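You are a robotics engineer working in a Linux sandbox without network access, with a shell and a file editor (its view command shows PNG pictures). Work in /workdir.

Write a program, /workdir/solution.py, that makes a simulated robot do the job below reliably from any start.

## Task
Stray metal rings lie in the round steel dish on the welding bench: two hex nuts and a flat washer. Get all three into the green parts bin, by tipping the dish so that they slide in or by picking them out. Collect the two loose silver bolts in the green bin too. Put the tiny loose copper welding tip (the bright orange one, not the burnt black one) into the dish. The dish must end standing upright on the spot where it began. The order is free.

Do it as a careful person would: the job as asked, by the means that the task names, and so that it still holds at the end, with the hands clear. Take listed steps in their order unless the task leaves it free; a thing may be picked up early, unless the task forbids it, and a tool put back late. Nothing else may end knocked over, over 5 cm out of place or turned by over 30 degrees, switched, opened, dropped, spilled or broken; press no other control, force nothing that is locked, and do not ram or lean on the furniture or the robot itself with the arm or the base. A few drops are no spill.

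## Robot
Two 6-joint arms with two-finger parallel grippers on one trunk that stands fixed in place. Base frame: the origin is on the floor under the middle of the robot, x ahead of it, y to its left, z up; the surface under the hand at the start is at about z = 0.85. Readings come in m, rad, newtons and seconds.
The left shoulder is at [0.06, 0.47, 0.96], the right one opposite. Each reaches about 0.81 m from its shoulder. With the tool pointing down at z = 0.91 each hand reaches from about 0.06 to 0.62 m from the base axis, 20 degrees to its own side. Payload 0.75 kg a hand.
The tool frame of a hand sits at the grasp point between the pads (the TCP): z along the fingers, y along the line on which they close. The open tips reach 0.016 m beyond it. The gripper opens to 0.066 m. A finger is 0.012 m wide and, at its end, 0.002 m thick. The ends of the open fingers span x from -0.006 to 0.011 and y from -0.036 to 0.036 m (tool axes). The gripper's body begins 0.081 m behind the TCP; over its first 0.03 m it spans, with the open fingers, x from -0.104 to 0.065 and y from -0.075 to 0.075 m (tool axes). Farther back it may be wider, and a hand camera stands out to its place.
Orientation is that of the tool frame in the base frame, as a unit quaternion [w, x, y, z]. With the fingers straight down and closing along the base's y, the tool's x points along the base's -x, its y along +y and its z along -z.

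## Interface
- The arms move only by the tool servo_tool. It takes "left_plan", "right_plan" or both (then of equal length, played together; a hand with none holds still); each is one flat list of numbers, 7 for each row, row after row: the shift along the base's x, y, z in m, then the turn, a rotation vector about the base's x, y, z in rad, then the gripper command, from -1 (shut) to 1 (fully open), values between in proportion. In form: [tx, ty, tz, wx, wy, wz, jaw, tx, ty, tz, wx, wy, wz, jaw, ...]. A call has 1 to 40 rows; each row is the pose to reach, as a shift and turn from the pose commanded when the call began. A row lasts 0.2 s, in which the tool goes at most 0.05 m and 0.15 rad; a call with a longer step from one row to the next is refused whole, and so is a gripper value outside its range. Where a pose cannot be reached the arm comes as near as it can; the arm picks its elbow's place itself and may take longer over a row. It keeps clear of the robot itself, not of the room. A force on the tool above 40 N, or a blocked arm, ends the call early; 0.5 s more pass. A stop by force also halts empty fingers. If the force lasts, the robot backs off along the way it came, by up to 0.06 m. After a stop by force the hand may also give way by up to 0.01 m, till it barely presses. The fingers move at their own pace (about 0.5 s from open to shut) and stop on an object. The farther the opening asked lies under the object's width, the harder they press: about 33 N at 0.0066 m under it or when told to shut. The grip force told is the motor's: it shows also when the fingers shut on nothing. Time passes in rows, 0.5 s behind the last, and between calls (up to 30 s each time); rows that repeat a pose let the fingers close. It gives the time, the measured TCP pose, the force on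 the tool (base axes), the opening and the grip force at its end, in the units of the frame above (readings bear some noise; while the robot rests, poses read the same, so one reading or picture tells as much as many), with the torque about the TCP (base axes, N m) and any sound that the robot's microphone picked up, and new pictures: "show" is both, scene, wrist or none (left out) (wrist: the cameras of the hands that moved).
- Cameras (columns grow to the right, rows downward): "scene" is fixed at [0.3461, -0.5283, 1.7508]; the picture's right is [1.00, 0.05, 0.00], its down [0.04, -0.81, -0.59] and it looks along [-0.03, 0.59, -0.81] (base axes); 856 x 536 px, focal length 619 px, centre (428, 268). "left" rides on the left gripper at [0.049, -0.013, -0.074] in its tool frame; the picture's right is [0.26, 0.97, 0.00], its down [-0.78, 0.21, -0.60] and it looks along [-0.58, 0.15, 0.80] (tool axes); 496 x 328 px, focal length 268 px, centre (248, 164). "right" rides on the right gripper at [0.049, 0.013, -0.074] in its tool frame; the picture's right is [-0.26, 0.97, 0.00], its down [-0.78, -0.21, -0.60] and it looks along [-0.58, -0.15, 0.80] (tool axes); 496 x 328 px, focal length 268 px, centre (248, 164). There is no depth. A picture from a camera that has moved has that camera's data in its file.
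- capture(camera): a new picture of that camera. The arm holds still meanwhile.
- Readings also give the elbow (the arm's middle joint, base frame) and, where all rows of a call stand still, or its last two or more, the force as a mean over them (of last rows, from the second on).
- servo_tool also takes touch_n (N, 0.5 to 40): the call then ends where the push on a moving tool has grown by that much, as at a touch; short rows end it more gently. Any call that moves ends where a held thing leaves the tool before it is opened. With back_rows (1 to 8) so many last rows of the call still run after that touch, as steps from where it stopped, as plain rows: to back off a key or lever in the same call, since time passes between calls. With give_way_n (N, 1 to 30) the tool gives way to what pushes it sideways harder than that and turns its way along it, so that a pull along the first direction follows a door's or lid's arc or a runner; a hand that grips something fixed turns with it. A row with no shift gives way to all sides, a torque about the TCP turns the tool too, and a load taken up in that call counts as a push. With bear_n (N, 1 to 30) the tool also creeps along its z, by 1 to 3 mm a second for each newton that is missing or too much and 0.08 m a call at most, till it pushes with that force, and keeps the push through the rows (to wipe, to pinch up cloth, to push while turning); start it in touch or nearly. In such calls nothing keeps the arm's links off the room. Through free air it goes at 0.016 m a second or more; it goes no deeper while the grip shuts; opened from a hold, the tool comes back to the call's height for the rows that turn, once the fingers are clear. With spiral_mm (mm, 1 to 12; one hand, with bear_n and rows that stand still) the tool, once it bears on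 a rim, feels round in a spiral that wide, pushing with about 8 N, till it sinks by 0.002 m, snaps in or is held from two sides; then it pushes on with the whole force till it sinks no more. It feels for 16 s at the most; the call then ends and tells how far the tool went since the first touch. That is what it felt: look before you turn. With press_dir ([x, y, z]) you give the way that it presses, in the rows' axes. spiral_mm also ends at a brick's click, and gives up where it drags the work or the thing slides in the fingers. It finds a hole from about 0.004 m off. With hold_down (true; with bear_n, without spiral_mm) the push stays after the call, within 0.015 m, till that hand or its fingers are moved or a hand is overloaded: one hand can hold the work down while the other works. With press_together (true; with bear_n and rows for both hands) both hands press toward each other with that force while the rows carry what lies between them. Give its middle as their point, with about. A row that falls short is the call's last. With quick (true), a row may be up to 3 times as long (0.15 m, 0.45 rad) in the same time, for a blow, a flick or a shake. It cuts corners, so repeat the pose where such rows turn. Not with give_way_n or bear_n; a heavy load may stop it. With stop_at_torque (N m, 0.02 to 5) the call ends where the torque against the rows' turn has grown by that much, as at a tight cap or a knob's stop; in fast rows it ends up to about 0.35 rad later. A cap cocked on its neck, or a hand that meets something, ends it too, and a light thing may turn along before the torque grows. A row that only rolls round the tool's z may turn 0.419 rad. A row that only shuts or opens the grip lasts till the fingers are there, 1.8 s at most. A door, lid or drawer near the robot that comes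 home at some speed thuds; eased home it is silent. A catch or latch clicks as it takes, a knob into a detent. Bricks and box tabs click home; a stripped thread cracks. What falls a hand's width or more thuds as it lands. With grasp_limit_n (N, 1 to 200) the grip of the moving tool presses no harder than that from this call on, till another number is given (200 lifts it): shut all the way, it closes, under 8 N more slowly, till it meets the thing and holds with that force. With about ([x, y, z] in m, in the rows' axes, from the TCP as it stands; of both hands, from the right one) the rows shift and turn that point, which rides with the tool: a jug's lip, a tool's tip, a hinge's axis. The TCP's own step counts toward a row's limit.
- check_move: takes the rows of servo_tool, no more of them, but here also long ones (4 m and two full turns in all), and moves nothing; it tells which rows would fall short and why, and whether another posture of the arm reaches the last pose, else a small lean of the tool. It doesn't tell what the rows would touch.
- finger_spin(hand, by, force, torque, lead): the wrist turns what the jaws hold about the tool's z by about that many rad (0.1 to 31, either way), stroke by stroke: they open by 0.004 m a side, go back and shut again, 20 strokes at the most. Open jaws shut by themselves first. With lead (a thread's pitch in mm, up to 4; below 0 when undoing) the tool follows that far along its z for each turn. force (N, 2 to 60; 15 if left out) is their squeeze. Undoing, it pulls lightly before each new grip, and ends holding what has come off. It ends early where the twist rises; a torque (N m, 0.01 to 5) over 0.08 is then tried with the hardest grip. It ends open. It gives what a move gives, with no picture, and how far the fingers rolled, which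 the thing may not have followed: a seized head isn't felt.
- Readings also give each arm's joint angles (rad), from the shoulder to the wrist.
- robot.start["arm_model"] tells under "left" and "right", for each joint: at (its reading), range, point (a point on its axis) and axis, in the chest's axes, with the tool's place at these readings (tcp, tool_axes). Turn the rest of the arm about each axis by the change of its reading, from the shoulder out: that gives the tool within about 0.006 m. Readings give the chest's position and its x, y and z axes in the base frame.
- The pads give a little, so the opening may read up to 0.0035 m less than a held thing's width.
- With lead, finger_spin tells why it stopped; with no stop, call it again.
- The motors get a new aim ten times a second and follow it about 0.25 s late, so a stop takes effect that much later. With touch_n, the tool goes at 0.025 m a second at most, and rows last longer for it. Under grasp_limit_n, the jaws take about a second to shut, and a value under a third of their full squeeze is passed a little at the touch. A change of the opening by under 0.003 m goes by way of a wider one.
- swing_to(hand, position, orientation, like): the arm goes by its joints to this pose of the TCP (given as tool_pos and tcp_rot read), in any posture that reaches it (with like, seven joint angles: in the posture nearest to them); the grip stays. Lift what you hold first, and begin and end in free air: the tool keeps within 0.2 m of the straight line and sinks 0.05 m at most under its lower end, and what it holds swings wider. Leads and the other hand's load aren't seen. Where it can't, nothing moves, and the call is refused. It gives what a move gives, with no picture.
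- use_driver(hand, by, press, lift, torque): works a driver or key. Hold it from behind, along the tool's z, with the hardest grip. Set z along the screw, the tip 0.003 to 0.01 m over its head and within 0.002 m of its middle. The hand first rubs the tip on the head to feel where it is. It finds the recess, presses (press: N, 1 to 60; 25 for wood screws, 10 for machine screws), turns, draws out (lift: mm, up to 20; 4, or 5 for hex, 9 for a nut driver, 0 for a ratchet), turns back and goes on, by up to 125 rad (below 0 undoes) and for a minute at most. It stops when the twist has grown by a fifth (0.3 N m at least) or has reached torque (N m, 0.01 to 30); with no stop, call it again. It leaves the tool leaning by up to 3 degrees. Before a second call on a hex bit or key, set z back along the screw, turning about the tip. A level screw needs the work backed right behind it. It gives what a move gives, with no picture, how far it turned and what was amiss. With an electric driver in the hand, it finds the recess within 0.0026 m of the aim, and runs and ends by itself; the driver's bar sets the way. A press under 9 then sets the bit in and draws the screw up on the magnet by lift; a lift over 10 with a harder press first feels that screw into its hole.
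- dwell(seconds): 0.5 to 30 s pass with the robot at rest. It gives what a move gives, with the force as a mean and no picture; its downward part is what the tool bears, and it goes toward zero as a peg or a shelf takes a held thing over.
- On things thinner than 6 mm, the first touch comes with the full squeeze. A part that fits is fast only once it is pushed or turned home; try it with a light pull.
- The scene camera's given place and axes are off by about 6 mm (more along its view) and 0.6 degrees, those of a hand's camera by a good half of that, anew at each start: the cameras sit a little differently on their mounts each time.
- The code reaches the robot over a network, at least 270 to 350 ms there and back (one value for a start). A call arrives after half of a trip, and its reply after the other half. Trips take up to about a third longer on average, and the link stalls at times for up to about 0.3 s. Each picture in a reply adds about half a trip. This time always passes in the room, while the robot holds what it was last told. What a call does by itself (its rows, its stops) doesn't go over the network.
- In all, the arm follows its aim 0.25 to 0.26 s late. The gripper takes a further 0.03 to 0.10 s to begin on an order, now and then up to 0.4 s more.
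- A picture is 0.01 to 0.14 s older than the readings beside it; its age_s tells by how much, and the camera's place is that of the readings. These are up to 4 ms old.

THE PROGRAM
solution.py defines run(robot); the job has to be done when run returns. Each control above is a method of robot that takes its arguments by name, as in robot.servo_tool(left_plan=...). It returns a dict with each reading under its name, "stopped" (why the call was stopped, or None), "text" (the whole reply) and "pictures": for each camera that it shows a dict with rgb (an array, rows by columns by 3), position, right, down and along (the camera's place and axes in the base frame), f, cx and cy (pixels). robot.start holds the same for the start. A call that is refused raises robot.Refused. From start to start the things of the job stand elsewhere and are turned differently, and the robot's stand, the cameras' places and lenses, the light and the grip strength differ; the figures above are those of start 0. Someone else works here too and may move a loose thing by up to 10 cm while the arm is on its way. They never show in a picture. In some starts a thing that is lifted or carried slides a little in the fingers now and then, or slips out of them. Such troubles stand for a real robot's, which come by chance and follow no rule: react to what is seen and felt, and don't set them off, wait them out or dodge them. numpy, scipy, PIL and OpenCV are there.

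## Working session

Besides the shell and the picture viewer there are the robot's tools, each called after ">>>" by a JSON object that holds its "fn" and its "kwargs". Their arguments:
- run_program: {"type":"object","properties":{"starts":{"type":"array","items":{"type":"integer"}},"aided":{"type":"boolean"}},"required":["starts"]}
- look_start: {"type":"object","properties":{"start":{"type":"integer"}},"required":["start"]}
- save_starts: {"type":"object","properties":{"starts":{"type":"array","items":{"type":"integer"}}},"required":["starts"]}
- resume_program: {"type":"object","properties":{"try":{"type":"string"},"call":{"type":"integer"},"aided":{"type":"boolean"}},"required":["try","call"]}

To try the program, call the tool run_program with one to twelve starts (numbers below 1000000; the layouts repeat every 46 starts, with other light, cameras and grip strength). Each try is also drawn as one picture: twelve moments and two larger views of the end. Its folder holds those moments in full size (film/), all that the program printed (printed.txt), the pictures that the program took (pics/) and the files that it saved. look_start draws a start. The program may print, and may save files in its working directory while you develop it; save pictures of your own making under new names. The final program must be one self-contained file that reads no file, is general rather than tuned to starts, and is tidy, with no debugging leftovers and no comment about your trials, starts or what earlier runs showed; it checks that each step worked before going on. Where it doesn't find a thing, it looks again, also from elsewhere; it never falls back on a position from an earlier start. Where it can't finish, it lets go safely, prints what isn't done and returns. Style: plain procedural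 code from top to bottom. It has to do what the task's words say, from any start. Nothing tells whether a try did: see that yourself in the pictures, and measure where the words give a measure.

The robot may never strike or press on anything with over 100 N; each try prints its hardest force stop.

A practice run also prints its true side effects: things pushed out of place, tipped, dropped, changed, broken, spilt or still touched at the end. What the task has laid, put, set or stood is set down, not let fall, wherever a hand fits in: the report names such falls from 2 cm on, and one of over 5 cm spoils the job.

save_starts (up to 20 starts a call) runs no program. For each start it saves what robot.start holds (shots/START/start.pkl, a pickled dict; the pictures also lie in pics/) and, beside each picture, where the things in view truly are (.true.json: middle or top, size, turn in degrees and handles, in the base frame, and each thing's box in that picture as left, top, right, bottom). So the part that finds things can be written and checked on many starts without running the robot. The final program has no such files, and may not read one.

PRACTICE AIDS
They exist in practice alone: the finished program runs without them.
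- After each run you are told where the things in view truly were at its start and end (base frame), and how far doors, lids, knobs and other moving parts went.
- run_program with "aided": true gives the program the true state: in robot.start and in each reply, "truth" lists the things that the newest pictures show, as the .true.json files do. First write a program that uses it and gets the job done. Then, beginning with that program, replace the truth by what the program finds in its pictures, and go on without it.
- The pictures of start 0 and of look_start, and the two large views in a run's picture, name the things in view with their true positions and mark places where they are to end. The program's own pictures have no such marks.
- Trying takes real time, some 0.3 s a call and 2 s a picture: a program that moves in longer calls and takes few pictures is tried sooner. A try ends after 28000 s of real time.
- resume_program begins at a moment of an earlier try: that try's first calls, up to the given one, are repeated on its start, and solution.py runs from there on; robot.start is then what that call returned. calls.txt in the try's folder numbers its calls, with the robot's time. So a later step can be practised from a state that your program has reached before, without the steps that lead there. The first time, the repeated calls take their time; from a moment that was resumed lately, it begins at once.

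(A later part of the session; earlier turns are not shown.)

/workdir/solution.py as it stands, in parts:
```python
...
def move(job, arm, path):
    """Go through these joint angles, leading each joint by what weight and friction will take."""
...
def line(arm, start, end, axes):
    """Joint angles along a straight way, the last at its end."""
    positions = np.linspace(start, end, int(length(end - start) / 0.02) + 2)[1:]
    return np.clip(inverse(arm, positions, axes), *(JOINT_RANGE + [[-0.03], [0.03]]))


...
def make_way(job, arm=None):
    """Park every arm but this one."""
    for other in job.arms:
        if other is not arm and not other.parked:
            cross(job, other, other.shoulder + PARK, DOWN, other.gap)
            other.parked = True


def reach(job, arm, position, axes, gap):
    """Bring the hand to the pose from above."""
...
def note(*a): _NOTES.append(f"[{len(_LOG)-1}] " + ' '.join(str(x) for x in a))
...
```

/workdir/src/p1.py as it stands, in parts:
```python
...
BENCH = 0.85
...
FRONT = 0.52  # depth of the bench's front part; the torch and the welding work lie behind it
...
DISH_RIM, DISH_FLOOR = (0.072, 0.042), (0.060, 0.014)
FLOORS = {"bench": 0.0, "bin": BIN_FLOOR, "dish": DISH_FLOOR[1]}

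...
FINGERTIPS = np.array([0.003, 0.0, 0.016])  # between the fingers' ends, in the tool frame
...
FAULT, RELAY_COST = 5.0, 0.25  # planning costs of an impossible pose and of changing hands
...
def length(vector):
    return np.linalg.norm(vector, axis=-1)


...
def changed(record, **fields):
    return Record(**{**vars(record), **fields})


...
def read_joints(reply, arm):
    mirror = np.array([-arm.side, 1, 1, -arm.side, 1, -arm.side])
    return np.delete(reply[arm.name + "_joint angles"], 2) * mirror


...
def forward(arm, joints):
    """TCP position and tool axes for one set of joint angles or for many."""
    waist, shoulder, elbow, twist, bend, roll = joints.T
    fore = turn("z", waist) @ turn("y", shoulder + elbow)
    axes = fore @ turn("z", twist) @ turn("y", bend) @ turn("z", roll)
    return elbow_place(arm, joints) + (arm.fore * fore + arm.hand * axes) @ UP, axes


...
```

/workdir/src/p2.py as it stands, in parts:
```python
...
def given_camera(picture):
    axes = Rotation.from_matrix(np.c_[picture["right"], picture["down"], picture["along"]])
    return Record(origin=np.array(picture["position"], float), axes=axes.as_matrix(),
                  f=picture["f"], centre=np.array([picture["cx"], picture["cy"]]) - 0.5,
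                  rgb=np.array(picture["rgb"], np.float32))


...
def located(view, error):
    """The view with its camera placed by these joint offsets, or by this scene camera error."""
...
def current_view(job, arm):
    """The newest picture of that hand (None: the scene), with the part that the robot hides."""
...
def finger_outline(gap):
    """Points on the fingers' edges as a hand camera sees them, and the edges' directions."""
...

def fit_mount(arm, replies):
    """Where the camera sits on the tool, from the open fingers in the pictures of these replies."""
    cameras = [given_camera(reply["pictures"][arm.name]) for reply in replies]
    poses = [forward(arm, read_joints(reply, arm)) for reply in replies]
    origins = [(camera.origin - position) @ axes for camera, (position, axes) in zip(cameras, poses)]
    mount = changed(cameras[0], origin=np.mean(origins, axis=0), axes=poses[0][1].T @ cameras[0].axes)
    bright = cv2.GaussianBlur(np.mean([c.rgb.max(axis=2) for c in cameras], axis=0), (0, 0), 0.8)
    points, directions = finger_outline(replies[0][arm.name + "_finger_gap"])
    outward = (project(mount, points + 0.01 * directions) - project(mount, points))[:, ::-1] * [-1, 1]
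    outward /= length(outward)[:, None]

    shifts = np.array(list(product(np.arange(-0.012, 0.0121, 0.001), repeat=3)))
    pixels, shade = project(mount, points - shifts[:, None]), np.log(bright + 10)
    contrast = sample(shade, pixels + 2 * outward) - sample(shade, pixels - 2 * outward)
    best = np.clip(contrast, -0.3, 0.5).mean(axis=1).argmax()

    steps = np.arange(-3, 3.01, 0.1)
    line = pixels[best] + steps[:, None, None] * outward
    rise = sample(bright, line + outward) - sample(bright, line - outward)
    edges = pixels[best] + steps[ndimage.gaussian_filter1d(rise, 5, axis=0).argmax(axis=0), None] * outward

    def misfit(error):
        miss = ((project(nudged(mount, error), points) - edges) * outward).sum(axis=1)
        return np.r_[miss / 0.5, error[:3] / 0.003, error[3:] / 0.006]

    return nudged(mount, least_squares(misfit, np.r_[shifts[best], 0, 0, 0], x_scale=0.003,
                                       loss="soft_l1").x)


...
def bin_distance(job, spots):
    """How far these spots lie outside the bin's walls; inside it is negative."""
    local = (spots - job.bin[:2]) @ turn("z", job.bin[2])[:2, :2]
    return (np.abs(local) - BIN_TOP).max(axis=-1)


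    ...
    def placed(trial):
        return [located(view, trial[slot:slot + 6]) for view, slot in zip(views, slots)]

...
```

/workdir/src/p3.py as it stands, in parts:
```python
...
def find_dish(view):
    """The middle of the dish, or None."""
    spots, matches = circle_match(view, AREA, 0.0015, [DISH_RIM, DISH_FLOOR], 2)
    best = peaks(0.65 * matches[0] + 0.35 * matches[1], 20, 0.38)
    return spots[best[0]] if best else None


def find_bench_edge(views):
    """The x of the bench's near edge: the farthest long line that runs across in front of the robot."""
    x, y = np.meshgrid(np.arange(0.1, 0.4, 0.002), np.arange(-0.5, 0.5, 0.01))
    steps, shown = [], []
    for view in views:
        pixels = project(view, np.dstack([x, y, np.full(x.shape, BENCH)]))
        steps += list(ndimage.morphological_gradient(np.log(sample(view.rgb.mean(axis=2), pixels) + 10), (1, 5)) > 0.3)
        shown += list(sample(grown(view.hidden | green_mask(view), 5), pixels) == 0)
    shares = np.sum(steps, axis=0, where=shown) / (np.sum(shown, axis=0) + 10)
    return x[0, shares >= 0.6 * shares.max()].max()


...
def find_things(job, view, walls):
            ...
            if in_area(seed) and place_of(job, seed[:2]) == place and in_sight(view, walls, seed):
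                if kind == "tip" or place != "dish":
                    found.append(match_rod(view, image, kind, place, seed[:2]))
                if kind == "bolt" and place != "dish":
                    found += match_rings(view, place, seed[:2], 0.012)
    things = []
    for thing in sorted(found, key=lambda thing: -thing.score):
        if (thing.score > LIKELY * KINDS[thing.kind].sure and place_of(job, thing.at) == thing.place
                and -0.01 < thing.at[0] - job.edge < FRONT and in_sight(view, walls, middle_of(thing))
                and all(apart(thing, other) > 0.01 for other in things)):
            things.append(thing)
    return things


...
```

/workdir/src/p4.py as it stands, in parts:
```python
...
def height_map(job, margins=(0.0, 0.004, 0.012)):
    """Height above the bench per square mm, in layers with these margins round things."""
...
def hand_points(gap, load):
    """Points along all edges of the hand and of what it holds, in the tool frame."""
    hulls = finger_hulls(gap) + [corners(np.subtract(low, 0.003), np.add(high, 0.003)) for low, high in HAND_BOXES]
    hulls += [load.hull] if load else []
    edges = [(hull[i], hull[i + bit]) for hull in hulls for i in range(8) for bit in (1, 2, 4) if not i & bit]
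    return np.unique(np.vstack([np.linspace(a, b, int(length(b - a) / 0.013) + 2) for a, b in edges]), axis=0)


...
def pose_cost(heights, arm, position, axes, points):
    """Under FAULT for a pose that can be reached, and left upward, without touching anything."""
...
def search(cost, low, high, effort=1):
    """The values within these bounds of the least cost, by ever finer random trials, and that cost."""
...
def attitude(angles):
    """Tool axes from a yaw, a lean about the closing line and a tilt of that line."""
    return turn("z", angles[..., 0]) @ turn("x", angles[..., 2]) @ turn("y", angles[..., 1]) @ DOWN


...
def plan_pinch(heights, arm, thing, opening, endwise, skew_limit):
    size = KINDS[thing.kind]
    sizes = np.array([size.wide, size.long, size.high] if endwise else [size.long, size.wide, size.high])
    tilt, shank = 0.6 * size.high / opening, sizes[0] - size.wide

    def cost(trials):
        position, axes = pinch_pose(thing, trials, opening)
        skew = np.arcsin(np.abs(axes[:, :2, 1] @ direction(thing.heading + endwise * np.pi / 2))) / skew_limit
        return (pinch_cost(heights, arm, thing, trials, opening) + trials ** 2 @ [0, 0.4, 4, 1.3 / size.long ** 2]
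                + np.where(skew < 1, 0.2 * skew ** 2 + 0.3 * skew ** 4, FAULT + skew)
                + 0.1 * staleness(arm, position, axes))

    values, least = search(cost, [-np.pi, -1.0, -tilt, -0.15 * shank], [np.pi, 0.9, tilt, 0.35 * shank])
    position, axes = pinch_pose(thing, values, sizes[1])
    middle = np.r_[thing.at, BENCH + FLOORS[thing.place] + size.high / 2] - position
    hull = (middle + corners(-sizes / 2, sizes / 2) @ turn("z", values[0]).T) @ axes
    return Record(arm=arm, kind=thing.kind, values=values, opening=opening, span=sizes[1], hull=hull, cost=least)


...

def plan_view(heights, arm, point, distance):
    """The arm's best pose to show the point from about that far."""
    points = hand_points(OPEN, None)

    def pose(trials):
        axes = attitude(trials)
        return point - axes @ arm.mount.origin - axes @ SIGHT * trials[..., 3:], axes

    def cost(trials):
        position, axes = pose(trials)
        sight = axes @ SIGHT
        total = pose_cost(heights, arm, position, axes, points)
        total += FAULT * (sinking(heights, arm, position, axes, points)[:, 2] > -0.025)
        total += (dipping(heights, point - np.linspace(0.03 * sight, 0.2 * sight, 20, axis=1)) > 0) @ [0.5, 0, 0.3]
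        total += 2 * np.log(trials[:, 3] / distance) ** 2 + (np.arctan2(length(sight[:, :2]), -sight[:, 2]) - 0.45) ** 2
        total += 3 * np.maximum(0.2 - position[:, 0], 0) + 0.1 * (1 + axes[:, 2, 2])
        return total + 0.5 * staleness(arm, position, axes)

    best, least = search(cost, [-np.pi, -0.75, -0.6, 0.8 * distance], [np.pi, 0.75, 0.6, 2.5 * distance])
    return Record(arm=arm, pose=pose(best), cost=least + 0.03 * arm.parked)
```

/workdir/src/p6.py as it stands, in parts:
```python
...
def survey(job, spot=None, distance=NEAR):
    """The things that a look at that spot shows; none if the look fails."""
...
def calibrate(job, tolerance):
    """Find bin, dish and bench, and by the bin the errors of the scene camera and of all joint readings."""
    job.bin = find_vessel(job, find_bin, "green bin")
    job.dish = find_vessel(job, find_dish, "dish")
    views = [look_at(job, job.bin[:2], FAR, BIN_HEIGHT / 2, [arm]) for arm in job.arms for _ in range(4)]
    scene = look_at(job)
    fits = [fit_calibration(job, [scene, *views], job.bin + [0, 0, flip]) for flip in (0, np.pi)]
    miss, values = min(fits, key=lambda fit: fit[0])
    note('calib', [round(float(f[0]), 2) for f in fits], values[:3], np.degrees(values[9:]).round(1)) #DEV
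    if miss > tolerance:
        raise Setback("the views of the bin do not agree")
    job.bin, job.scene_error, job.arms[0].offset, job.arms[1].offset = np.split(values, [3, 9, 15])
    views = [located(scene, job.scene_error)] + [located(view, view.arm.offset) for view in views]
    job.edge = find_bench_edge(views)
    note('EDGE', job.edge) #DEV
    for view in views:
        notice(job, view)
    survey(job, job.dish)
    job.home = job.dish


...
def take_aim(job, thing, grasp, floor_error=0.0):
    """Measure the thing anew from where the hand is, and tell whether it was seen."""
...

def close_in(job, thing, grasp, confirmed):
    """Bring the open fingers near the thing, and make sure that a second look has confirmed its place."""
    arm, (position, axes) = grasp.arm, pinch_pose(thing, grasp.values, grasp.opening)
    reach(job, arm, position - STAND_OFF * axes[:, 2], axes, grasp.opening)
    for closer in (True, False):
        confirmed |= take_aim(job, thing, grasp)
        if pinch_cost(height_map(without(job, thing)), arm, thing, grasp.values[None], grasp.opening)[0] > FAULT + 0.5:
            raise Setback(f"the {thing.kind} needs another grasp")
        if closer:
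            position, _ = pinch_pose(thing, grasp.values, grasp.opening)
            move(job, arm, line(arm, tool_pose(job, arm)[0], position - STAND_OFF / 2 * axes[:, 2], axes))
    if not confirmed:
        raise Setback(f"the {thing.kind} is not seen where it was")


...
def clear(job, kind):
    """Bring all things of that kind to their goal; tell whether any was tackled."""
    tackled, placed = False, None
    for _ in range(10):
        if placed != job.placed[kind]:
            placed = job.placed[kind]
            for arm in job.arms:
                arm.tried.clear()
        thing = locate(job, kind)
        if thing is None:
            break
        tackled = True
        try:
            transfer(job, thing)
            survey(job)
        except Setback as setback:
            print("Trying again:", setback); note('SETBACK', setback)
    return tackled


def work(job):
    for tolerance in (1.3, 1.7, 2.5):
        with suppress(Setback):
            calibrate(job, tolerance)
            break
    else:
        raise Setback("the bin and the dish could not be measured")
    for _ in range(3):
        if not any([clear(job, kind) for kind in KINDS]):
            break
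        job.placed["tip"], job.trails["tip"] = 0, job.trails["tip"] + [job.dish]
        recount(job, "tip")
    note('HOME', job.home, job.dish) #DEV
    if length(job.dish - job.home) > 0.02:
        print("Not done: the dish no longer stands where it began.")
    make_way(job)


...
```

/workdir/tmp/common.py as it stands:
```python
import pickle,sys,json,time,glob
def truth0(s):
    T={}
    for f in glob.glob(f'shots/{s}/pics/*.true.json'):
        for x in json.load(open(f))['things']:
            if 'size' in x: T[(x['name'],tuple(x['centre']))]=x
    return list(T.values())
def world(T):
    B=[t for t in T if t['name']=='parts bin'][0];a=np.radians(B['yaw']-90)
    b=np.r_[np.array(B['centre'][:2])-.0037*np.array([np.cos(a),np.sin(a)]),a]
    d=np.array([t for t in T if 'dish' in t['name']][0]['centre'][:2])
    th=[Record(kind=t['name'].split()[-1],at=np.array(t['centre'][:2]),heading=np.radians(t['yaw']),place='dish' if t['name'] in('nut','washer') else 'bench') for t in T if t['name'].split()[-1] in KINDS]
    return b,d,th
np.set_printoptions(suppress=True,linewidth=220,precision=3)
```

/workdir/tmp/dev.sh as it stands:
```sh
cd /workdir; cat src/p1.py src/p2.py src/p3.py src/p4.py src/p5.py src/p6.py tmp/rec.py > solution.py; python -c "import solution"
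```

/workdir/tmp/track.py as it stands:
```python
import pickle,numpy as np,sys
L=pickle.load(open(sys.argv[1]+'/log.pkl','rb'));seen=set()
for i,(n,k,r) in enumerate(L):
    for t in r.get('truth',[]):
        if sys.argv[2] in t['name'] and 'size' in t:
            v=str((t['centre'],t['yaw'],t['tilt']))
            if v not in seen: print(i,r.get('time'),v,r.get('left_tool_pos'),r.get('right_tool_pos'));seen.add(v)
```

```bash
cd /workdir; python - <<'E'
def sub(p,a,b):
    s=open(p).read();assert s.count(a)==1,(p,a);open(p,'w').write(s.replace(a,b))
sub('src/p3.py','and -0.01 < thing.at[0] - job.edge < FRONT','and 0 < thing.at[0] - job.edge < FRONT')
sub('src/p3.py','shares >= 0.6 * shares.max()].max()','shares >= 0.6 * shares.max()].max() - 0.004')
sub('src/p4.py','trials ** 2 @ [0, 0.4, 4, 1.3 / size.long ** 2]','trials ** 2 @ dislike')
sub('src/p4.py','''    tilt, shank = 0.6 * size.high / opening, sizes[0] - size.wide
''','''    tilt, shank = 0.6 * size.high / opening, sizes[0] - size.wide
    dislike = [0, max(0.4, 0.0035 / size.high), 4, 1.3 / size.long ** 2]  # of yaw, lean, tilt and shift
''')
sub('src/p4.py','''def plan_view(heights, arm, point, distance):''','''def plan_tow(job, arm):
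    """The arm's best way to slide the dish home, with shut fingers against the inside of its wall."""
    way, points = (job.home - job.dish) / length(job.home - job.dish), hand_points(0, None)
    spots = job.dish + 0.03 * way, job.home + DISH_FLOOR[0] * way
    maps = [height_map(changed(job, dish=spot - 0.03 * way)) for spot in spots]

    def ends(axes):
        return [np.r_[spot, BENCH + 2 * DISH_FLOOR[1]] - axes @ FINGERTIPS for spot in spots]

    def cost(trials):
        axes = attitude(trials)
        costs = [pose_cost(heights, arm, end, axes, points) for heights, end in zip(maps, ends(axes))]
        return sum(costs) + trials ** 2 @ [0, 1, 1]

    best, least = search(cost, [-np.pi, -0.6, -0.4], [np.pi, 0.6, 0.4])
    return Record(arm=arm, ends=ends(attitude(best)), axes=attitude(best), cost=least)


def plan_view(heights, arm, point, distance):''')
sub('src/p1.py','''FLOORS = {''','''DISH_PLAY = 0.016  # how far the dish may end from its spot
FLOORS = {''')
sub('src/p6.py','''    job.home = job.dish
''','''    began = find_dish(located(job.first_view, job.scene_error))
    job.home = began if began is not None and 0.03 < length(began - job.dish) < 0.12 else job.dish
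''')
sub('src/p6.py','''def close_in(job, thing, grasp, confirmed):
    """Bring the open fingers near the thing, and make sure that a second look has confirmed its place."""''','''def close_in(job, thing, grasp, confirmed):
    """Bring the open fingers near the thing; it has to be seen there, unless it was found there twice."""''')
sub('src/p6.py','confirmed |= take_aim(job, thing, grasp)','seen = take_aim(job, thing, grasp)')
sub('src/p6.py','    if not confirmed:\n','    if not (seen or confirmed):\n')
sub('src/p6.py','''def work(job):''','''def restore_dish(job):
    """If the dish has been shifted, slide it back to where it began."""
    for _ in range(3):
        if length(job.dish - job.home) < DISH_PLAY or bin_distance(job, job.home) < DISH_RIM[0]:
            break
        tow = min((plan_tow(job, arm) for arm in job.arms), key=lambda each: each.cost)
        note('TOW', tow.arm.name, job.dish, job.home, round(tow.cost, 2)) #DEV
        if tow.cost < FAULT:
            with suppress(Setback):
                reach(job, tow.arm, tow.ends[0], tow.axes, 0)
                move(job, tow.arm, line(tow.arm, *tow.ends, tow.axes))
        survey(job, job.home)
    note('HOME', job.home, job.dish) #DEV
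    if length(job.dish - job.home) > DISH_PLAY:
        print("Not done: the dish no longer stands where it began.")


def work(job):''')
sub('src/p6.py','''            break
        job.placed["tip"], job.trails''','''            break
        survey(job, job.bin[:2])
        job.placed["tip"], job.trails''')
sub('src/p6.py','''    note('HOME', job.home, job.dish) #DEV
    if length(job.dish - job.home) > 0.02:
        print("Not done: the dish no longer stands where it began.")
    make_way(job)
''','''    restore_dish(job)
    make_way(job)
''')
sub('src/p6.py','''    for arm in job.arms:
        arm.mount = fit_mount(arm, [start])
''','''    job.first_view = current_view(job, None)
    for arm in job.arms:
        arm.mount = fit_mount(arm, start)
''')
sub('src/p2.py','''def fit_mount(arm, replies):
    """Where the camera sits on the tool, from the open fingers in the pictures of these replies."""
    cameras = [given_camera(reply["pictures"][arm.name]) for reply in replies]
    poses = [forward(arm, read_joints(reply, arm)) for reply in replies]
    origins = [(camera.origin - position) @ axes for camera, (position, axes) in zip(cameras, poses)]
    mount = changed(cameras[0], origin=np.mean(origins, axis=0), axes=poses[0][1].T @ cameras[0].axes)
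    bright = cv2.GaussianBlur(np.mean([c.rgb.max(axis=2) for c in cameras], axis=0), (0, 0), 0.8)
    points, directions = finger_outline(replies[0][arm.name + "_finger_gap"])
''','''def fit_mount(arm, reply):
    """Where the camera sits on the tool, from the outline of the open fingers in its picture."""
    camera = given_camera(reply["pictures"][arm.name])
    position, axes = forward(arm, read_joints(reply, arm))
    mount = changed(camera, origin=(camera.origin - position) @ axes, axes=axes.T @ camera.axes)
    bright = cv2.GaussianBlur(camera.rgb.max(axis=2), (0, 0), 0.8)
    points, directions = finger_outline(reply[arm.name + "_finger_gap"])
''')
E
sh tmp/dev.sh; cat >> solution.py <<'E'

def work(job):
    calibrate(job, 2)
    home = job.home
    for shift in ([0.03, -0.07], [0, 0]):
        job.home = home + shift
        restore_dish(job)
    make_way(job)
E
```

```text
(no output)
```

>>> {"fn": "run_program", "kwargs": {"starts": [31,32], "aided": true}}

```text
start 31: the program ran to its end; ended at 201 s after 72 calls; force stops 0; side effects: none; picture: runs/015_start31/film.png
truly, at the start (base frame, m): washer middle [0.471, -0.23, 0.865], turned -90.0 degrees; parts bin middle [0.491, -0.05, 0.912], turned -90.0 degrees; nut middle [0.495, -0.27, 0.868], turned -90.0 degrees; nut middle [0.447, -0.27, 0.868], turned -90.0 degrees; bolt middle [0.504, 0.288, 0.859], turned 48.0 degrees; bolt middle [0.532, 0.074, 0.859], turned 153.0 degrees; new contact tip middle [0.709, -0.318, 0.853], turned 175.0 degrees; steel parts dish middle [0.471, -0.25, 0.871], turned -90.0 degrees; vice handle middle [0.267, 0.78, 0.928], turned to 0.0 degrees (shut 0.0, open 8640.0); vice jaw middle [0.442, 0.78, 0.912], slid to 0.0 (shut 0.0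, open 0.096)
truly, at the end (base frame, m): washer middle [0.471, -0.239, 0.865], turned -86.0 degrees; parts bin middle [0.491, -0.05, 0.912], turned -90.0 degrees; nut middle [0.498, -0.277, 0.868], turned -86.0 degrees; nut middle [0.45, -0.281, 0.868], turned -86.0 degrees; bolt middle [0.504, 0.288, 0.859], turned 48.0 degrees; bolt middle [0.532, 0.074, 0.859], turned 153.0 degrees; new contact tip middle [0.709, -0.318, 0.853], turned 175.0 degrees; steel parts dish middle [0.472, -0.259, 0.871], turned -86.0 degrees; vice handle middle [0.267, 0.78, 0.928], turned to 0.0 degrees (shut 0.0, open 8640.0); vice jaw middle [0.442, 0.78, 0.912], slid to 0.0 (shut 0.0, open 0.096)
truly, parts that move: vice handle turns from 0 (shut) to 8640 (open) degrees: 0 at the start, 0 to 0 on the way, 0 at the end; vice jaw slides from 0 (shut) to 96 (open) mm: 0 at the start, 0 to 0 on the way, 0 at the end; torch trigger slides from 0 (shut) to 4 (open) mm: -0 at the start, -0 to -0 on the way, -0 at the end
Not done: 1 washer not known to be in the bin.
Not done: 2 nut not known to be in the bin.
Not done: 2 bolt not known to be in the bin.
Not done: 1 tip not known to be in the dish.

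start 32: the program ran to its end; ended at 193 s after 75 calls; force stops 0; side effects: none; picture: runs/015_start32/film.png
truly, at the start (base frame, m): washer middle [0.37, -0.15, 0.865], turned -90.0 degrees; parts bin middle [0.377, 0.084, 0.912], turned 31.0 degrees; nut middle [0.394, -0.19, 0.868], turned -90.0 degrees; nut middle [0.346, -0.19, 0.868], turned -90.0 degrees; bolt middle [0.357, 0.34, 0.859], turned 158.0 degrees; bolt middle [0.419, 0.418, 0.859], turned -56.0 degrees; new contact tip middle [0.504, -0.146, 0.853], turned 162.0 degrees; steel parts dish middle [0.37, -0.17, 0.871], turned -90.0 degrees
truly, at the end (base frame, m): washer middle [0.375, -0.156, 0.865], turned -85.0 degrees; parts bin middle [0.377, 0.084, 0.912], turned 31.0 degrees; nut middle [0.403, -0.193, 0.868], turned -85.0 degrees; nut middle [0.355, -0.198, 0.868], turned -85.0 degrees; bolt middle [0.357, 0.34, 0.859], turned 158.0 degrees; bolt middle [0.419, 0.418, 0.859], turned -56.0 degrees; new contact tip middle [0.504, -0.146, 0.853], turned 162.0 degrees; steel parts dish middle [0.377, -0.176, 0.871], turned -85.0 degrees; vice handle middle [0.217, 0.78, 0.928], turned to 0.0 degrees (shut 0.0, open 8640.0); vice jaw middle [0.392, 0.78, 0.912], slid to 0.0 (shut 0.0, open 0.096)
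truly, parts that move: vice handle turns from 0 (shut) to 8640 (open) degrees: 0 at the start, 0 to 0 on the way, 0 at the end; vice jaw slides from 0 (shut) to 96 (open) mm: 0 at the start, 0 to 0 on the way, 0 at the end
Not done: 1 washer not known to be in the bin.
Not done: 2 nut not known to be in the bin.
Not done: 2 bolt not known to be in the bin.
Not done: 1 tip not known to be in the dish.
```

```bash
cd /workdir; grep -E "TOW|HOME|SETB" runs/015*/notes.txt; sh tmp/dev.sh
```

```text
runs/015_start31/notes.txt:[45] TOW right [ 0.4735 -0.257 ] [ 0.5035 -0.327 ] 0.0
runs/015_start31/notes.txt:[55] HOME [ 0.5035 -0.327 ] [ 0.5035 -0.32  ]
runs/015_start31/notes.txt:[55] TOW right [ 0.5035 -0.32  ] [ 0.4735 -0.257 ] 0.0
runs/015_start31/notes.txt:[69] HOME [ 0.4735 -0.257 ] [ 0.478  -0.2645]
runs/015_start32/notes.txt:[44] TOW right [ 0.376 -0.173] [ 0.406 -0.243] 0.0
runs/015_start32/notes.txt:[55] HOME [ 0.406 -0.243] [ 0.4   -0.239]
runs/015_start32/notes.txt:[55] TOW right [ 0.4   -0.239] [ 0.376 -0.173] 0.0
runs/015_start32/notes.txt:[71] HOME [ 0.376 -0.173] [ 0.385 -0.17 ]
```

>>> {"fn": "run_program", "kwargs": {"starts": [31,32,33,34,35,61,75,53], "aided": true}}

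```text
start 31: the program ran to its end; ended at 737 s after 316 calls; force stops 0; side effects: none; picture: runs/016_start31/film.png
truly, at the start (base frame, m): washer middle [0.471, -0.23, 0.865], turned -90.0 degrees; parts bin middle [0.491, -0.05, 0.912], turned -90.0 degrees; nut middle [0.495, -0.27, 0.868], turned -90.0 degrees; nut middle [0.447, -0.27, 0.868], turned -90.0 degrees; bolt middle [0.504, 0.288, 0.859], turned 48.0 degrees; bolt middle [0.532, 0.074, 0.859], turned 153.0 degrees; new contact tip middle [0.709, -0.318, 0.853], turned 175.0 degrees; steel parts dish middle [0.471, -0.25, 0.871], turned -90.0 degrees; vice handle middle [0.267, 0.78, 0.928], turned to 0.0 degrees (shut 0.0, open 8640.0); vice jaw middle [0.442, 0.78, 0.912], slid to 0.0 (shut 0.0, open 0.096)
truly, at the end (base frame, m): washer middle [0.447, -0.06, 0.855], turned -72.0 degrees; parts bin middle [0.491, -0.05, 0.912], turned -90.0 degrees; nut middle [0.426, -0.031, 0.858], turned -147.0 degrees; nut middle [0.479, -0.012, 0.858], turned -31.0 degrees; bolt middle [0.465, -0.063, 0.859], turned -106.0 degrees; bolt middle [0.442, -0.053, 0.862], turned -101.0 degrees; new contact tip middle [0.481, -0.25, 0.867], turned -152.0 degrees; steel parts dish middle [0.474, -0.252, 0.871], turned -94.0 degrees; vice handle middle [0.267, 0.78, 0.928], turned to 0.0 degrees (shut 0.0, open 8640.0); vice jaw middle [0.442, 0.78, 0.912], slid to 0.0 (shut 0.0, open 0.096)
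truly, parts that move: vice handle turns from 0 (shut) to 8640 (open) degrees: 0 at the start, 0 to 0 on the way, 0 at the end; vice jaw slides from 0 (shut) to 96 (open) mm: 0 at the start, 0 to 0 on the way, 0 at the end; torch trigger slides from 0 (shut) to 4 (open) mm: -0 at the start, -0 to -0 on the way, -0 at the end
Trying again: the tip is not seen where it was

start 32: the program ran to its end; ended at 672 s after 304 calls; force stops 0; side effects: none; picture: runs/016_start32/film.png
truly, at the start (base frame, m): washer middle [0.37, -0.15, 0.865], turned -90.0 degrees; parts bin middle [0.377, 0.084, 0.912], turned 31.0 degrees; nut middle [0.394, -0.19, 0.868], turned -90.0 degrees; nut middle [0.346, -0.19, 0.868], turned -90.0 degrees; bolt middle [0.357, 0.34, 0.859], turned 158.0 degrees; bolt middle [0.419, 0.418, 0.859], turned -56.0 degrees; new contact tip middle [0.504, -0.146, 0.853], turned 162.0 degrees; steel parts dish middle [0.37, -0.17, 0.871], turned -90.0 degrees
truly, at the end (base frame, m): washer middle [0.439, 0.071, 0.855], turned 119.0 degrees; parts bin middle [0.377, 0.083, 0.912], turned 31.0 degrees; nut middle [0.448, 0.071, 0.861], turned 142.0 degrees; nut middle [0.429, 0.061, 0.86], turned 112.0 degrees; bolt middle [0.396, 0.077, 0.863], turned 33.0 degrees; bolt middle [0.4, 0.031, 0.863], turned 35.0 degrees; new contact tip middle [0.373, -0.174, 0.867], turned -71.0 degrees; steel parts dish middle [0.37, -0.169, 0.871], turned -90.0 degrees; vice handle middle [0.217, 0.78, 0.928], turned to 0.0 degrees (shut 0.0, open 8640.0); vice jaw middle [0.392, 0.78, 0.912], slid to 0.0 (shut 0.0, open 0.096)
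truly, parts that move: vice handle turns from 0 (shut) to 8640 (open) degrees: 0 at the start, 0 to 0 on the way, 0 at the end; vice jaw slides from 0 (shut) to 96 (open) mm: 0 at the start, 0 to 0 on the way, 0 at the end

start 33: the program ran to its end; ended at 725 s after 328 calls; force stops 0; side effects: none; picture: runs/016_start33/film.png
truly, at the start (base frame, m): washer middle [0.307, -0.13, 0.865], turned -90.0 degrees; parts bin middle [0.38, 0.059, 0.912], turned 101.0 degrees; nut middle [0.331, -0.17, 0.868], turned -90.0 degrees; nut middle [0.283, -0.17, 0.868], turned -90.0 degrees; bolt middle [0.343, 0.194, 0.859], turned 174.0 degrees; bolt middle [0.451, 0.365, 0.859], turned -45.0 degrees; new contact tip middle [0.537, -0.158, 0.853], turned 99.0 degrees; steel parts dish middle [0.307, -0.15, 0.871], turned -90.0 degrees
truly, at the end (base frame, m): washer middle [0.383, 0.097, 0.855], turned 179.0 degrees; parts bin middle [0.378, 0.058, 0.912], turned 101.0 degrees; nut middle [0.38, 0.098, 0.861], turned -140.0 degrees; nut middle [0.416, 0.115, 0.858], turned 38.0 degrees; bolt middle [0.378, 0.041, 0.862], turned -88.0 degrees; bolt middle [0.409, 0.05, 0.863], turned 99.0 degrees; new contact tip middle [0.311, -0.146, 0.867], turned -159.0 degrees; steel parts dish middle [0.309, -0.144, 0.871], turned -87.0 degrees
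Trying again: the nut is not seen where it was

start 34: the program ran to its end; ended at 647 s after 300 calls; force stops 0; side effects: none; picture: runs/016_start34/film.png
truly, at the start (base frame, m): washer middle [0.37, -0.169, 0.865], turned -90.0 degrees; parts bin middle [0.408, 0.005, 0.912], turned -79.0 degrees; nut middle [0.394, -0.209, 0.868], turned -90.0 degrees; nut middle [0.346, -0.209, 0.868], turned -90.0 degrees; bolt middle [0.379, 0.218, 0.859], turned -116.0 degrees; bolt middle [0.383, 0.374, 0.859], turned -166.0 degrees; new contact tip middle [0.555, -0.14, 0.853], turned 108.0 degrees; steel parts dish middle [0.37, -0.189, 0.871], turned -90.0 degrees
truly, at the end (base frame, m): washer middle [0.389, 0.021, 0.855], turned 99.0 degrees; parts bin middle [0.408, 0.005, 0.912], turned -79.0 degrees; nut middle [0.4, -0.014, 0.858], turned -120.0 degrees; nut middle [0.353, 0.007, 0.858], turned 164.0 degrees; bolt middle [0.344, -0.018, 0.863], turned 101.0 degrees; bolt middle [0.435, -0.02, 0.861], turned -74.0 degrees; new contact tip middle [0.376, -0.188, 0.867], turned 129.0 degrees; steel parts dish middle [0.376, -0.188, 0.871], turned -93.0 degrees
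truly, parts that move: torch trigger slides from 0 (shut) to 4 (open) mm: -0 at the start, -0 to -0 on the way, -0 at the end

start 35: the program ran to its end; ended at 725 s after 327 calls; force stops 0; side effects: none; picture: runs/016_start35/film.png
truly, at the start (base frame, m): washer middle [0.37, 0.009, 0.865], turned -90.0 degrees; parts bin middle [0.382, 0.175, 0.912], turned 94.0 degrees; nut middle [0.394, -0.031, 0.868], turned -90.0 degrees; nut middle [0.346, -0.031, 0.868], turned -90.0 degrees; bolt middle [0.318, 0.438, 0.859], turned -41.0 degrees; bolt middle [0.58, 0.436, 0.859], turned 25.0 degrees; new contact tip middle [0.496, 0.023, 0.853], turned -116.0 degrees; steel parts dish middle [0.37, -0.011, 0.871], turned -90.0 degrees
truly, at the end (base frame, m): washer middle [0.387, 0.165, 0.855], turned -106.0 degrees; parts bin middle [0.382, 0.175, 0.912], turned 94.0 degrees; nut middle [0.4, 0.148, 0.858], turned -129.0 degrees; nut middle [0.408, 0.199, 0.858], turned -26.0 degrees; bolt middle [0.427, 0.163, 0.862], turned 97.0 degrees; bolt middle [0.36, 0.161, 0.862], turned 89.0 degrees; new contact tip middle [0.374, -0.013, 0.867], turned -127.0 degrees; steel parts dish middle [0.37, -0.012, 0.871], turned -90.0 degrees; vice handle middle [0.217, 0.83, 0.928], turned to 0.0 degrees (shut 0.0, open 8640.0); vice jaw middle [0.391, 0.83, 0.912], slid to 0.0 (shut 0.0, open 0.096)
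truly, parts that move: vice handle turns from 0 (shut) to 8640 (open) degrees: 0 at the start, 0 to 0 on the way, 0 at the end; vice jaw slides from 0 (shut) to 96 (open) mm: 0 at the start, 0 to 0 on the way, 0 at the end; turntable speed dial turns from 0 (shut) to 180 (open) degrees: 90 at the start, 90 to 90 on the way, 90 at the end; turntable switch turns from 0 (shut) to 90 (open) degrees: -0 at the start, -0 to -0 on the way, -0 at the end
Trying again: the fingers missed the washer

start 61: the program ran to its end; ended at 1812 s after 778 calls; force stops 0; side effects: washer was dropped, not set down; picture: runs/016_start61/film.png
truly, at the start (base frame, m): washer middle [0.42, -0.085, 0.865], turned -90.0 degrees; parts bin middle [0.408, 0.097, 0.912], turned 71.0 degrees; nut middle [0.444, -0.125, 0.868], turned -90.0 degrees; nut middle [0.396, -0.125, 0.868], turned -90.0 degrees; bolt middle [0.393, 0.296, 0.859], turned 107.0 degrees; bolt middle [0.417, 0.447, 0.859], turned 24.0 degrees; new contact tip middle [0.572, -0.028, 0.853], turned 123.0 degrees; steel parts dish middle [0.42, -0.105, 0.871], turned -90.0 degrees
truly, at the end (base frame, m): parts bin middle [0.408, 0.097, 0.912], turned 71.0 degrees; bolt middle [0.437, 0.098, 0.863], turned 69.0 degrees; bolt middle [0.473, 0.082, 0.862], turned -112.0 degrees; new contact tip middle [0.424, -0.088, 0.867], turned 82.0 degrees; steel parts dish middle [0.42, -0.105, 0.871], turned -90.0 degrees; vice handle middle [0.267, 0.88, 0.928], turned to 0.0 degrees (shut 0.0, open 8640.0)
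truly, parts that move: vice handle turns from 0 (shut) to 8640 (open) degrees: 0 at the start, 0 to 0 on the way, 0 at the end; vice jaw slides from 0 (shut) to 96 (open) mm: 0 at the start, 0 to 0 on the way, 0 at the end; torch trigger slides from 0 (shut) to 4 (open) mm: -0 at the start, -0 to -0 on the way, -0 at the end
Trying again: the washer needs another grasp
Trying again: the washer has been moved
Trying again: the washer needs another grasp
Trying again: the washer needs another grasp
Trying again: the fingers missed the washer
Trying again: the nut needs another grasp
Not done: 1 washer not known to be in the bin.

start 75: the program ran to its end; ended at 1053 s after 476 calls; force stops 0; side effects: none; picture: runs/016_start75/film.png
truly, at the start (base frame, m): washer middle [0.404, -0.18, 0.865], turned -90.0 degrees; parts bin middle [0.469, 0.035, 0.912], turned 106.0 degrees; nut middle [0.428, -0.22, 0.868], turned -90.0 degrees; nut middle [0.38, -0.22, 0.868], turned -90.0 degrees; bolt middle [0.295, 0.172, 0.859], turned -68.0 degrees; bolt middle [0.365, 0.268, 0.859], turned -66.0 degrees; new contact tip middle [0.606, -0.237, 0.853], turned -25.0 degrees; steel parts dish middle [0.404, -0.2, 0.871], turned -90.0 degrees; vice jaw middle [0.392, 0.83, 0.912], slid to 0.0 (shut 0.0, open 0.096)
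truly, at the end (base frame, m): washer middle [0.467, -0.007, 0.855], turned 61.0 degrees; parts bin middle [0.469, 0.035, 0.912], turned 106.0 degrees; bolt middle [0.493, 0.009, 0.86], turned -75.0 degrees; bolt middle [0.453, 0.038, 0.863], turned -74.0 degrees; new contact tip middle [0.412, -0.194, 0.867], turned 134.0 degrees; steel parts dish middle [0.409, -0.197, 0.871], turned -91.0 degrees
truly, parts that move: vice jaw slides from 0 (shut) to 96 (open) mm: 0 at the start, 0 to 0 on the way, 0 at the end; torch trigger slides from 0 (shut) to 4 (open) mm: -0 at the start, -0 to -0 on the way, -0 at the end
Trying again: the nut is not seen where it was
Carrying was broken off: stopped in row 8 (left hand): the held thing left the tool; the commanded pose is now the measured one

start 53: the program ran to its end; ended at 677 s after 305 calls; force stops 0; side effects: none; picture: runs/016_start53/film.png
truly, at the start (base frame, m): washer middle [0.37, -0.075, 0.865], turned -90.0 degrees; parts bin middle [0.406, 0.167, 0.912], turned 4.0 degrees; nut middle [0.394, -0.115, 0.868], turned -90.0 degrees; nut middle [0.346, -0.115, 0.868], turned -90.0 degrees; bolt middle [0.304, 0.376, 0.859], turned -83.0 degrees; bolt middle [0.54, 0.254, 0.859], turned 125.0 degrees; new contact tip middle [0.474, -0.143, 0.853], turned -78.0 degrees; steel parts dish middle [0.37, -0.095, 0.871], turned -90.0 degrees
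truly, at the end (base frame, m): washer middle [0.449, 0.163, 0.855], turned -14.0 degrees; parts bin middle [0.406, 0.167, 0.912], turned 4.0 degrees; nut middle [0.361, 0.165, 0.858], turned 156.0 degrees; nut middle [0.419, 0.159, 0.858], turned -17.0 degrees; bolt middle [0.42, 0.085, 0.862], turned 176.0 degrees; bolt middle [0.412, 0.13, 0.863], turned -180.0 degrees; new contact tip middle [0.373, -0.094, 0.867], turned 163.0 degrees; steel parts dish middle [0.37, -0.095, 0.871], turned -90.0 degrees
truly, parts that move: vice handle turns from 0 (shut) to 8640 (open) degrees: 0 at the start, 0 to 0 on the way, 0 at the end; vice jaw slides from 0 (shut) to 96 (open) mm: 0 at the start, 0 to 0 on the way, 0 at the end
```

```bash
cd /workdir; export OMP_NUM_THREADS=1 OPENBLAS_NUM_THREADS=1; python tmp/rep.py 'runs/016*'; python tmp/track.py runs/016_start61 washer; grep -E "PLAN|AIM|GAP|TOUCH|SETB" runs/016_start61/notes.txt | head -40 | cut -c1-170
```

```text
== runs/016_start31 calls 317 views 18 plans 7 miss [1.7 2.9 6.7] binchk min 193 worst [212   3] ['[1.11, 1.67]']
  72    truth dish moved [ 3. -1.  0.] to [ 0.474 -0.251  0.871]
  170 PLAN bolt [0.504 0.2939] left [-130. 1. 0.] -0.0 0.038 0.05 bin [ 0.4361 -0.0495] [100. 13. -17.] 0.027 0.43
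  209 PLAN bolt [0.5359 0.0757] left [-48. -33. -3.] 0.006 0.038 0.29 bin [ 0.4442 -0.0387] [ 99. 9. -23.] 0.025 0.43
  256 SETBACK the tip is not seen where it was
  260 move right 1 miss [ -0.8 2.3 -19.3] lag [ -9. -78. -2. 63. 1. -62.] [1 0 1 0 0 1] [19.7, 5.0, -2.5] 0.0659
== runs/016_start32 calls 305 views 17 plans 6 miss [1.8 3.2 5.5] binchk min 157 worst [210   0] ['[0.99, 2.2]']
== runs/016_start33 calls 329 views 18 plans 7 miss [1.1 2.2 4.2] binchk min 215 worst [232   0] ['[0.76, 1.99]']
  73    truth dish moved [0. 3. 0.] to [ 0.307 -0.147  0.871]
  114    truth dish moved [2. 3. 0.] to [ 0.309 -0.144  0.871]
  142    truth nut moved [51.  6.  0.] to [ 0.337 -0.16   0.868]
  143 SETBACK the nut is not seen where it was
  316    truth bolt moved [  60.  -23. -161.] to [0.409 0.05  0.863]
== runs/016_start34 calls 301 views 17 plans 6 miss [1.2 2.4 5.6] binchk min 167 worst [229   0] ['[0.82, 2.09]']
  71    truth dish moved [5. 0. 0.] to [ 0.375 -0.189  0.871]
== runs/016_start35 calls 328 views 18 plans 7 miss [2.2 3.6 5. ] binchk min 55 worst [197   0] ['[0.64, 1.81]']
  56 PLAN washer [0.369 0.0175] left [83. -0. -0.] 0.0 0.038 0.04 bin [0.3964 0.2007] [93. -1. -0.] 0.0 0.04
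  74 SETBACK the fingers missed the washer | TOUCH 0.012 [ 0.3 -0.2 1. ] 6.9 rot [ 0.1 0.2 -0. ] GAP washer 0.0
  315    truth bolt moved [-152. -272. -149.] to [0.427 0.163 0.862]
  315    truth nut moved [   8.   51. -164.] to [0.408 0.199 0.858]
== runs/016_start53 calls 306 views 17 plans 6 miss [1.8 3.  4.5] binchk min 90 worst [227   0] ['[0.94, 1.84]']
  168    truth nut moved [  57.   -6. -174.] to [0.419 0.159 0.858]
  251    truth bolt moved [  -7.   35. -148.] to [0.412 0.13  0.863]
== runs/016_start61 calls 779 views 76 plans 11 miss [1.7 3.2 5.6] binchk min 95 worst [95  2] ['[0.86, 2.02]']
  65 SETBACK the washer needs another grasp
  79 SETBACK the washer has been moved
  100 SETBACK the washer needs another grasp
  119 SETBACK the washer needs another grasp
  129 PLAN washer [ 0.4305 -0.0895] left [156. 32. -0.] 0.0 0.038 0.65 bin [0.4207 0.1083] [71. 5. 0.] 0.005 0.15
  154 SETBACK the fingers missed the washer | TOUCH 0.012 [ 0.5 -2.1 -1.6] 6.9 rot [-0. 0.3 -0.4] GAP washer 0.0
  155    truth washer moved [-18.  38. 131.] to [ 0.4   -0.055  0.996]
  157    truth washer moved [-82. 481.  79.] to [0.318 0.426 1.075]
  158    truth washer moved [-89.  44. -29.] to [0.229 0.47  1.046]
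  191    truth washer moved [ 151. -519.  -39.] to [ 0.377 -0.049  1.007]
  194    truth washer moved [  1.   0. -34.] to [ 0.378 -0.049  0.973]
  196    truth washer moved [ 2.  2. 29.] to [ 0.38  -0.047  1.002]
  198    truth washer moved [-153.  519.   44.] to [0.227 0.472 1.046]
  223    truth washer moved [ 185. -514.  -43.] to [ 0.412 -0.042  1.003]
  226    truth washer moved [  1.  -4. -23.] to [ 0.413 -0.046  0.98 ]
  228    truth washer moved [-4.  4. 22.] to [ 0.409 -0.042  1.002]
  230    truth washer moved [-180.  514.   46.] to [0.229 0.472 1.048]
  237    truth washer moved [  56. -259.  -29.] to [0.283 0.212 1.017]
  238    truth washer moved [-55. -99.   0.] to [0.228 0.113 1.017]
  240 !! swing_to None [('heard', 'thud')]
  240    truth washer moved [ -29.  -22. -970.] to [0.199 0.091 0.047]
  397 SETBACK the nut needs another grasp
  568    truth nut moved [ -10.   35. -159.] to [0.401 0.083 0.858]
== runs/016_start75 calls 477 views 27 plans 10 miss [1.5 2.6 5.7] binchk min 196 worst [208   0] ['[0.83, 1.83]']
  73    truth dish moved [4. 1. 0.] to [ 0.408 -0.199  0.871]
  184    truth nut moved [ 19. -57.   0.] to [ 0.294 -0.129  0.854]
  185 SETBACK the nut is not seen where it was
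  185    truth nut moved [ 13. -36.   0.] to [ 0.307 -0.165  0.854]
  212    truth dish moved [2. 2. 0.] to [ 0.41  -0.197  0.871]
  331 SETBACK stopped in row 8 (left hand): the held thing left the tool; the commanded pose is now the measured one
0 0.0 ([0.42, -0.085, 0.865], -90.0, 0) [0.265, 0.1177, 1.1619] [0.269, -0.1085, 1.1617]
150 428.8 ([0.421, -0.086, 0.865], -90.0, 0) [0.4101, -0.0956, 0.8864] [0.2305, -0.4694, 1.0605]
153 433.3 ([0.418, -0.093, 0.865], -91.0, 0) [0.4104, -0.0952, 0.8838] [0.2304, -0.4695, 1.0605]
154 440.0 ([0.418, -0.094, 0.865], -96.0, 0) [0.4112, -0.0952, 0.8852] [0.2303, -0.4696, 1.0608]
155 444.1 ([0.4, -0.055, 0.996], -96.0, 1) [0.3957, -0.0546, 1.0154] [0.2302, -0.4696, 1.0609]
156 445.1 ([0.4, -0.056, 0.996], -96.0, 1) [0.3958, -0.0545, 1.0163] [0.2302, -0.4696, 1.0608]
157 450.2 ([0.318, 0.426, 1.075], 67.0, 36) [0.3163, 0.4312, 1.0917] [0.2301, -0.4697, 1.0607]
158 452.2 ([0.229, 0.47, 1.046], 108.0, 34) [0.2268, 0.4752, 1.0623] [0.2301, -0.4698, 1.0606]
160 457.3 ([0.228, 0.47, 1.045], 108.0, 34) [0.2259, 0.4753, 1.062] [0.3565, -0.0901, 1.0042]
165 465.8 ([0.227, 0.47, 1.045], 108.0, 34) [0.2251, 0.4753, 1.0617] [0.3551, -0.0882, 1.0322]
173 484.1 ([0.227, 0.47, 1.046], 108.0, 34) [0.2246, 0.4756, 1.0618] [0.4082, -0.1352, 1.0458]
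184 504.3 ([0.226, 0.47, 1.046], 108.0, 34) [0.2242, 0.4756, 1.0621] [0.3605, -0.1476, 1.0473]
191 524.0 ([0.377, -0.049, 1.007], -157.0, 11) [0.3722, -0.042, 1.0179] [0.2317, -0.4694, 1.0635]
193 526.2 ([0.377, -0.051, 1.006], -157.0, 11) [0.3717, -0.0449, 1.0178] [0.2318, -0.4694, 1.0639]
194 528.2 ([0.378, -0.049, 0.973], -157.0, 11) [0.3722, -0.0429, 0.9842] [0.2317, -0.4695, 1.0644]
195 529.7 ([0.378, -0.049, 0.972], -157.0, 11) [0.3724, -0.0431, 0.9837] [0.2317, -0.4695, 1.0646]
196 534.7 ([0.38, -0.047, 1.002], -157.0, 11) [0.3749, -0.0408, 1.0129] [0.2317, -0.4696, 1.0651]
197 536.2 ([0.379, -0.047, 1.003], -157.0, 11) [0.3747, -0.0407, 1.0147] [0.2316, -0.4696, 1.0652]
198 541.1 ([0.227, 0.472, 1.046], 108.0, 34) [0.2247, 0.4767, 1.062] [0.2316, -0.4696, 1.0655]
200 548.2 ([0.226, 0.472, 1.046], 108.0, 34) [0.2238, 0.4766, 1.0621] [0.4241, -0.1506, 0.9509]
202 551.4 ([0.226, 0.472, 1.046], 108.0, 33) [0.2234, 0.4768, 1.0619] [0.4248, -0.1501, 0.9513]
203 556.6 ([0.226, 0.472, 1.045], 108.0, 33) [0.2231, 0.4771, 1.0619] [0.4236, -0.1507, 1.0594]
213 586.1 ([0.225, 0.472, 1.046], 108.0, 34) [0.2227, 0.4773, 1.0621] [0.3516, -0.0368, 1.0489]
223 614.5 ([0.412, -0.042, 1.003], 178.0, 6) [0.4129, -0.0353, 1.0121] [0.2298, -0.47, 1.0604]
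225 616.7 ([0.411, -0.043, 1.003], 177.0, 6) [0.4121, -0.0372, 1.012] [0.2295, -0.47, 1.0603]
226 618.5 ([0.413, -0.046, 0.98], 177.0, 6) [0.4134, -0.0395, 0.9891] [0.2294, -0.47, 1.0602]
227 620.5 ([0.412, -0.046, 0.98], 177.0, 6) [0.4129, -0.0395, 0.989] [0.2293, -0.47, 1.06]
228 624.6 ([0.409, -0.042, 1.002], 177.0, 5) [0.4105, -0.0355, 1.0115] [0.2291, -0.47, 1.0599]
229 626.1 ([0.41, -0.041, 1.004], 177.0, 6) [0.4109, -0.0351, 1.0134] [0.229, -0.47, 1.0599]
230 630.8 ([0.229, 0.472, 1.048], 108.0, 36) [0.2263, 0.4764, 1.0644] [0.2288, -0.47, 1.0599]
232 636.3 ([0.228, 0.472, 1.048], 108.0, 36) [0.2252, 0.4764, 1.064] [0.4728, -0.1725, 0.9465]
236 646.8 ([0.227, 0.471, 1.046], 108.0, 36) [0.2241, 0.4761, 1.0623] [0.2304, -0.4693, 1.0612]
237 652.3 ([0.283, 0.212, 1.017], -50.0, 44) [0.2832, 0.2216, 1.0292] [0.2298, -0.4696, 1.0608]
238 655.4 ([0.228, 0.113, 1.017], -113.0, 27) [0.2254, 0.1215, 1.0287] [0.2296, -0.4696, 1.0607]
239 None ([0.228, 0.113, 1.016], -113.0, 27) None None
240 657.0 ([0.199, 0.091, 0.047], 148.0, 180) [0.2248, 0.122, 1.0272] [0.2296, -0.4697, 1.0607]
[55] PLAN washer [ 0.4245 -0.09  ] left [-30. -32.   3.] 0.0 0.038 0.46 bin [0.4141 0.0547] [-108.  -21.    2.] 0.002 0.03
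[65] SETBACK the washer needs another grasp
[71] PLAN washer [ 0.4255 -0.0935] left [-31. -32.   2.] 0.0 0.038 0.55 bin [0.4153 0.0536] [-108.  -21.    2.] 0.002 0.05
[79] SETBACK the washer has been moved
[89] PLAN washer [ 0.421 -0.087] left [153.  29.  -2.] 0.0 0.038 0.47 bin [0.4257 0.0828] [-108.    4.   -1.] 0.005 0.1
[100] SETBACK the washer needs another grasp
[110] PLAN washer [ 0.43  -0.088] left [-25. -33.   1.] 0.0 0.038 0.68 bin [0.4225 0.0509] [-109.  -22.    1.] 0.002 0.09
[119] SETBACK the washer needs another grasp
[129] PLAN washer [ 0.4305 -0.0895] left [156.  32.  -0.] 0.0 0.038 0.65 bin [0.4207 0.1083] [71.  5.  0.] 0.005 0.15
[150] TOUCH 0.012 [ 0.5 -2.1 -1.6] 6.9 rot [-0.   0.3 -0.4]
[152] AIM washer False 32.0 -1.6 1.3 [0. 0.]
[153] GAP washer 0.0
[154] SETBACK the fingers missed the washer
[344] PLAN nut [ 0.4495 -0.1305] left [149.  45.   2.] 0.0 0.033 0.29 bin [0.4109 0.0852] [-109.    3.    2.] 0.005 0.05
[366] TOUCH 0.012 [ 1.2 -0.9 -4. ] 4.2 rot [0.1 1.1 0.4]
[368] AIM nut True 45.0 -4.0 -0.6 [ 2.  -0.5]
[369] GAP nut 0.0155
[380] TOUCH 0 [-0.8 -0.8 -2.1] 0.0 rot [ 0.1  0.1 -0.2]
[389] PLAN nut [ 0.4015 -0.1295] left [-83. -34.   5.] 0.0 0.033 0.33 bin [0.4375 0.0461] [-107.  -21.    5.] 0.002 0.03
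[397] SETBACK the nut needs another grasp
[404] PLAN nut [ 0.4075 -0.1245] left [-66. -33.   0.] 0.0 0.033 0.36 bin [0.4249 0.0507] [-111.  -21.    0.] 0.002 0.08
[420] TOUCH 0.012 [ 0.7 -3.1 -3.4] 4.2 rot [ 0.  -0.2  0.5]
[422] AIM nut True -33.0 -3.4 -1.8 [ 1.  -0.5]
[423] GAP nut 0.0175
[433] TOUCH 0 [ 0.2  0.2 -0.7] 0.0 rot [ 0.1  0.2 -0.4]
[445] PLAN bolt [0.3992 0.2957] left [109.   1.  -0.] -0.0 0.038 0.05 bin [0.4467 0.1011] [69. -0. -0.] 0.001 0.04
[461] TOUCH 0.012 [ 1.   0.1 -3.5] 2.0 rot [ 0.1  0.4 -0.2]
[463] AIM bolt True 1.0 -3.5 1.1 [-1.2  0.8]
[464] GAP bolt 0.0085
[475] TOUCH 0 [-0.3 -0.9 -1.4] 0.0 rot [ 0.  -0.1 -0.4]
[484] PLAN bolt [0.422  0.4524] left [-156.    1.    0.] -0.0 0.038 0.05 bin [0.4786 0.0907] [68. -1. -2.] 0.001 0.05
[497] TOUCH 0.012 [ 0.5  0.7 -3.9] 2.8 rot [-0.1  0.3 -0.1]
[499] AIM bolt True 1.0 -3.9 1.2 [0.  0.1]
[500] GAP bolt 0.0085
[512] TOUCH 0 [ 0.8  0.9 -1.3] 0.0 rot [ 0.   0.2 -0.1]
[524] PLAN tip [ 0.5789 -0.035 ] right [ 89. -40.  -6.] 0.001 0.034 0.53 dish [ 0.4299 -0.1041] [ 82. -38.  -5.] 0.001 0.05
[542] TOUCH 0.012 [ 0.3  1.5 -3.7] 4.0 rot [ 0.2 -0.6  0.1]
[544] AIM tip True -40.0 -3.7 0.8 [-0.1  2.3]
[545] GAP tip 0.006
[556] TOUCH 0 [ 0.4 -0.6 -2.5] 0.0 rot [0.2 0.  0. ]
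```

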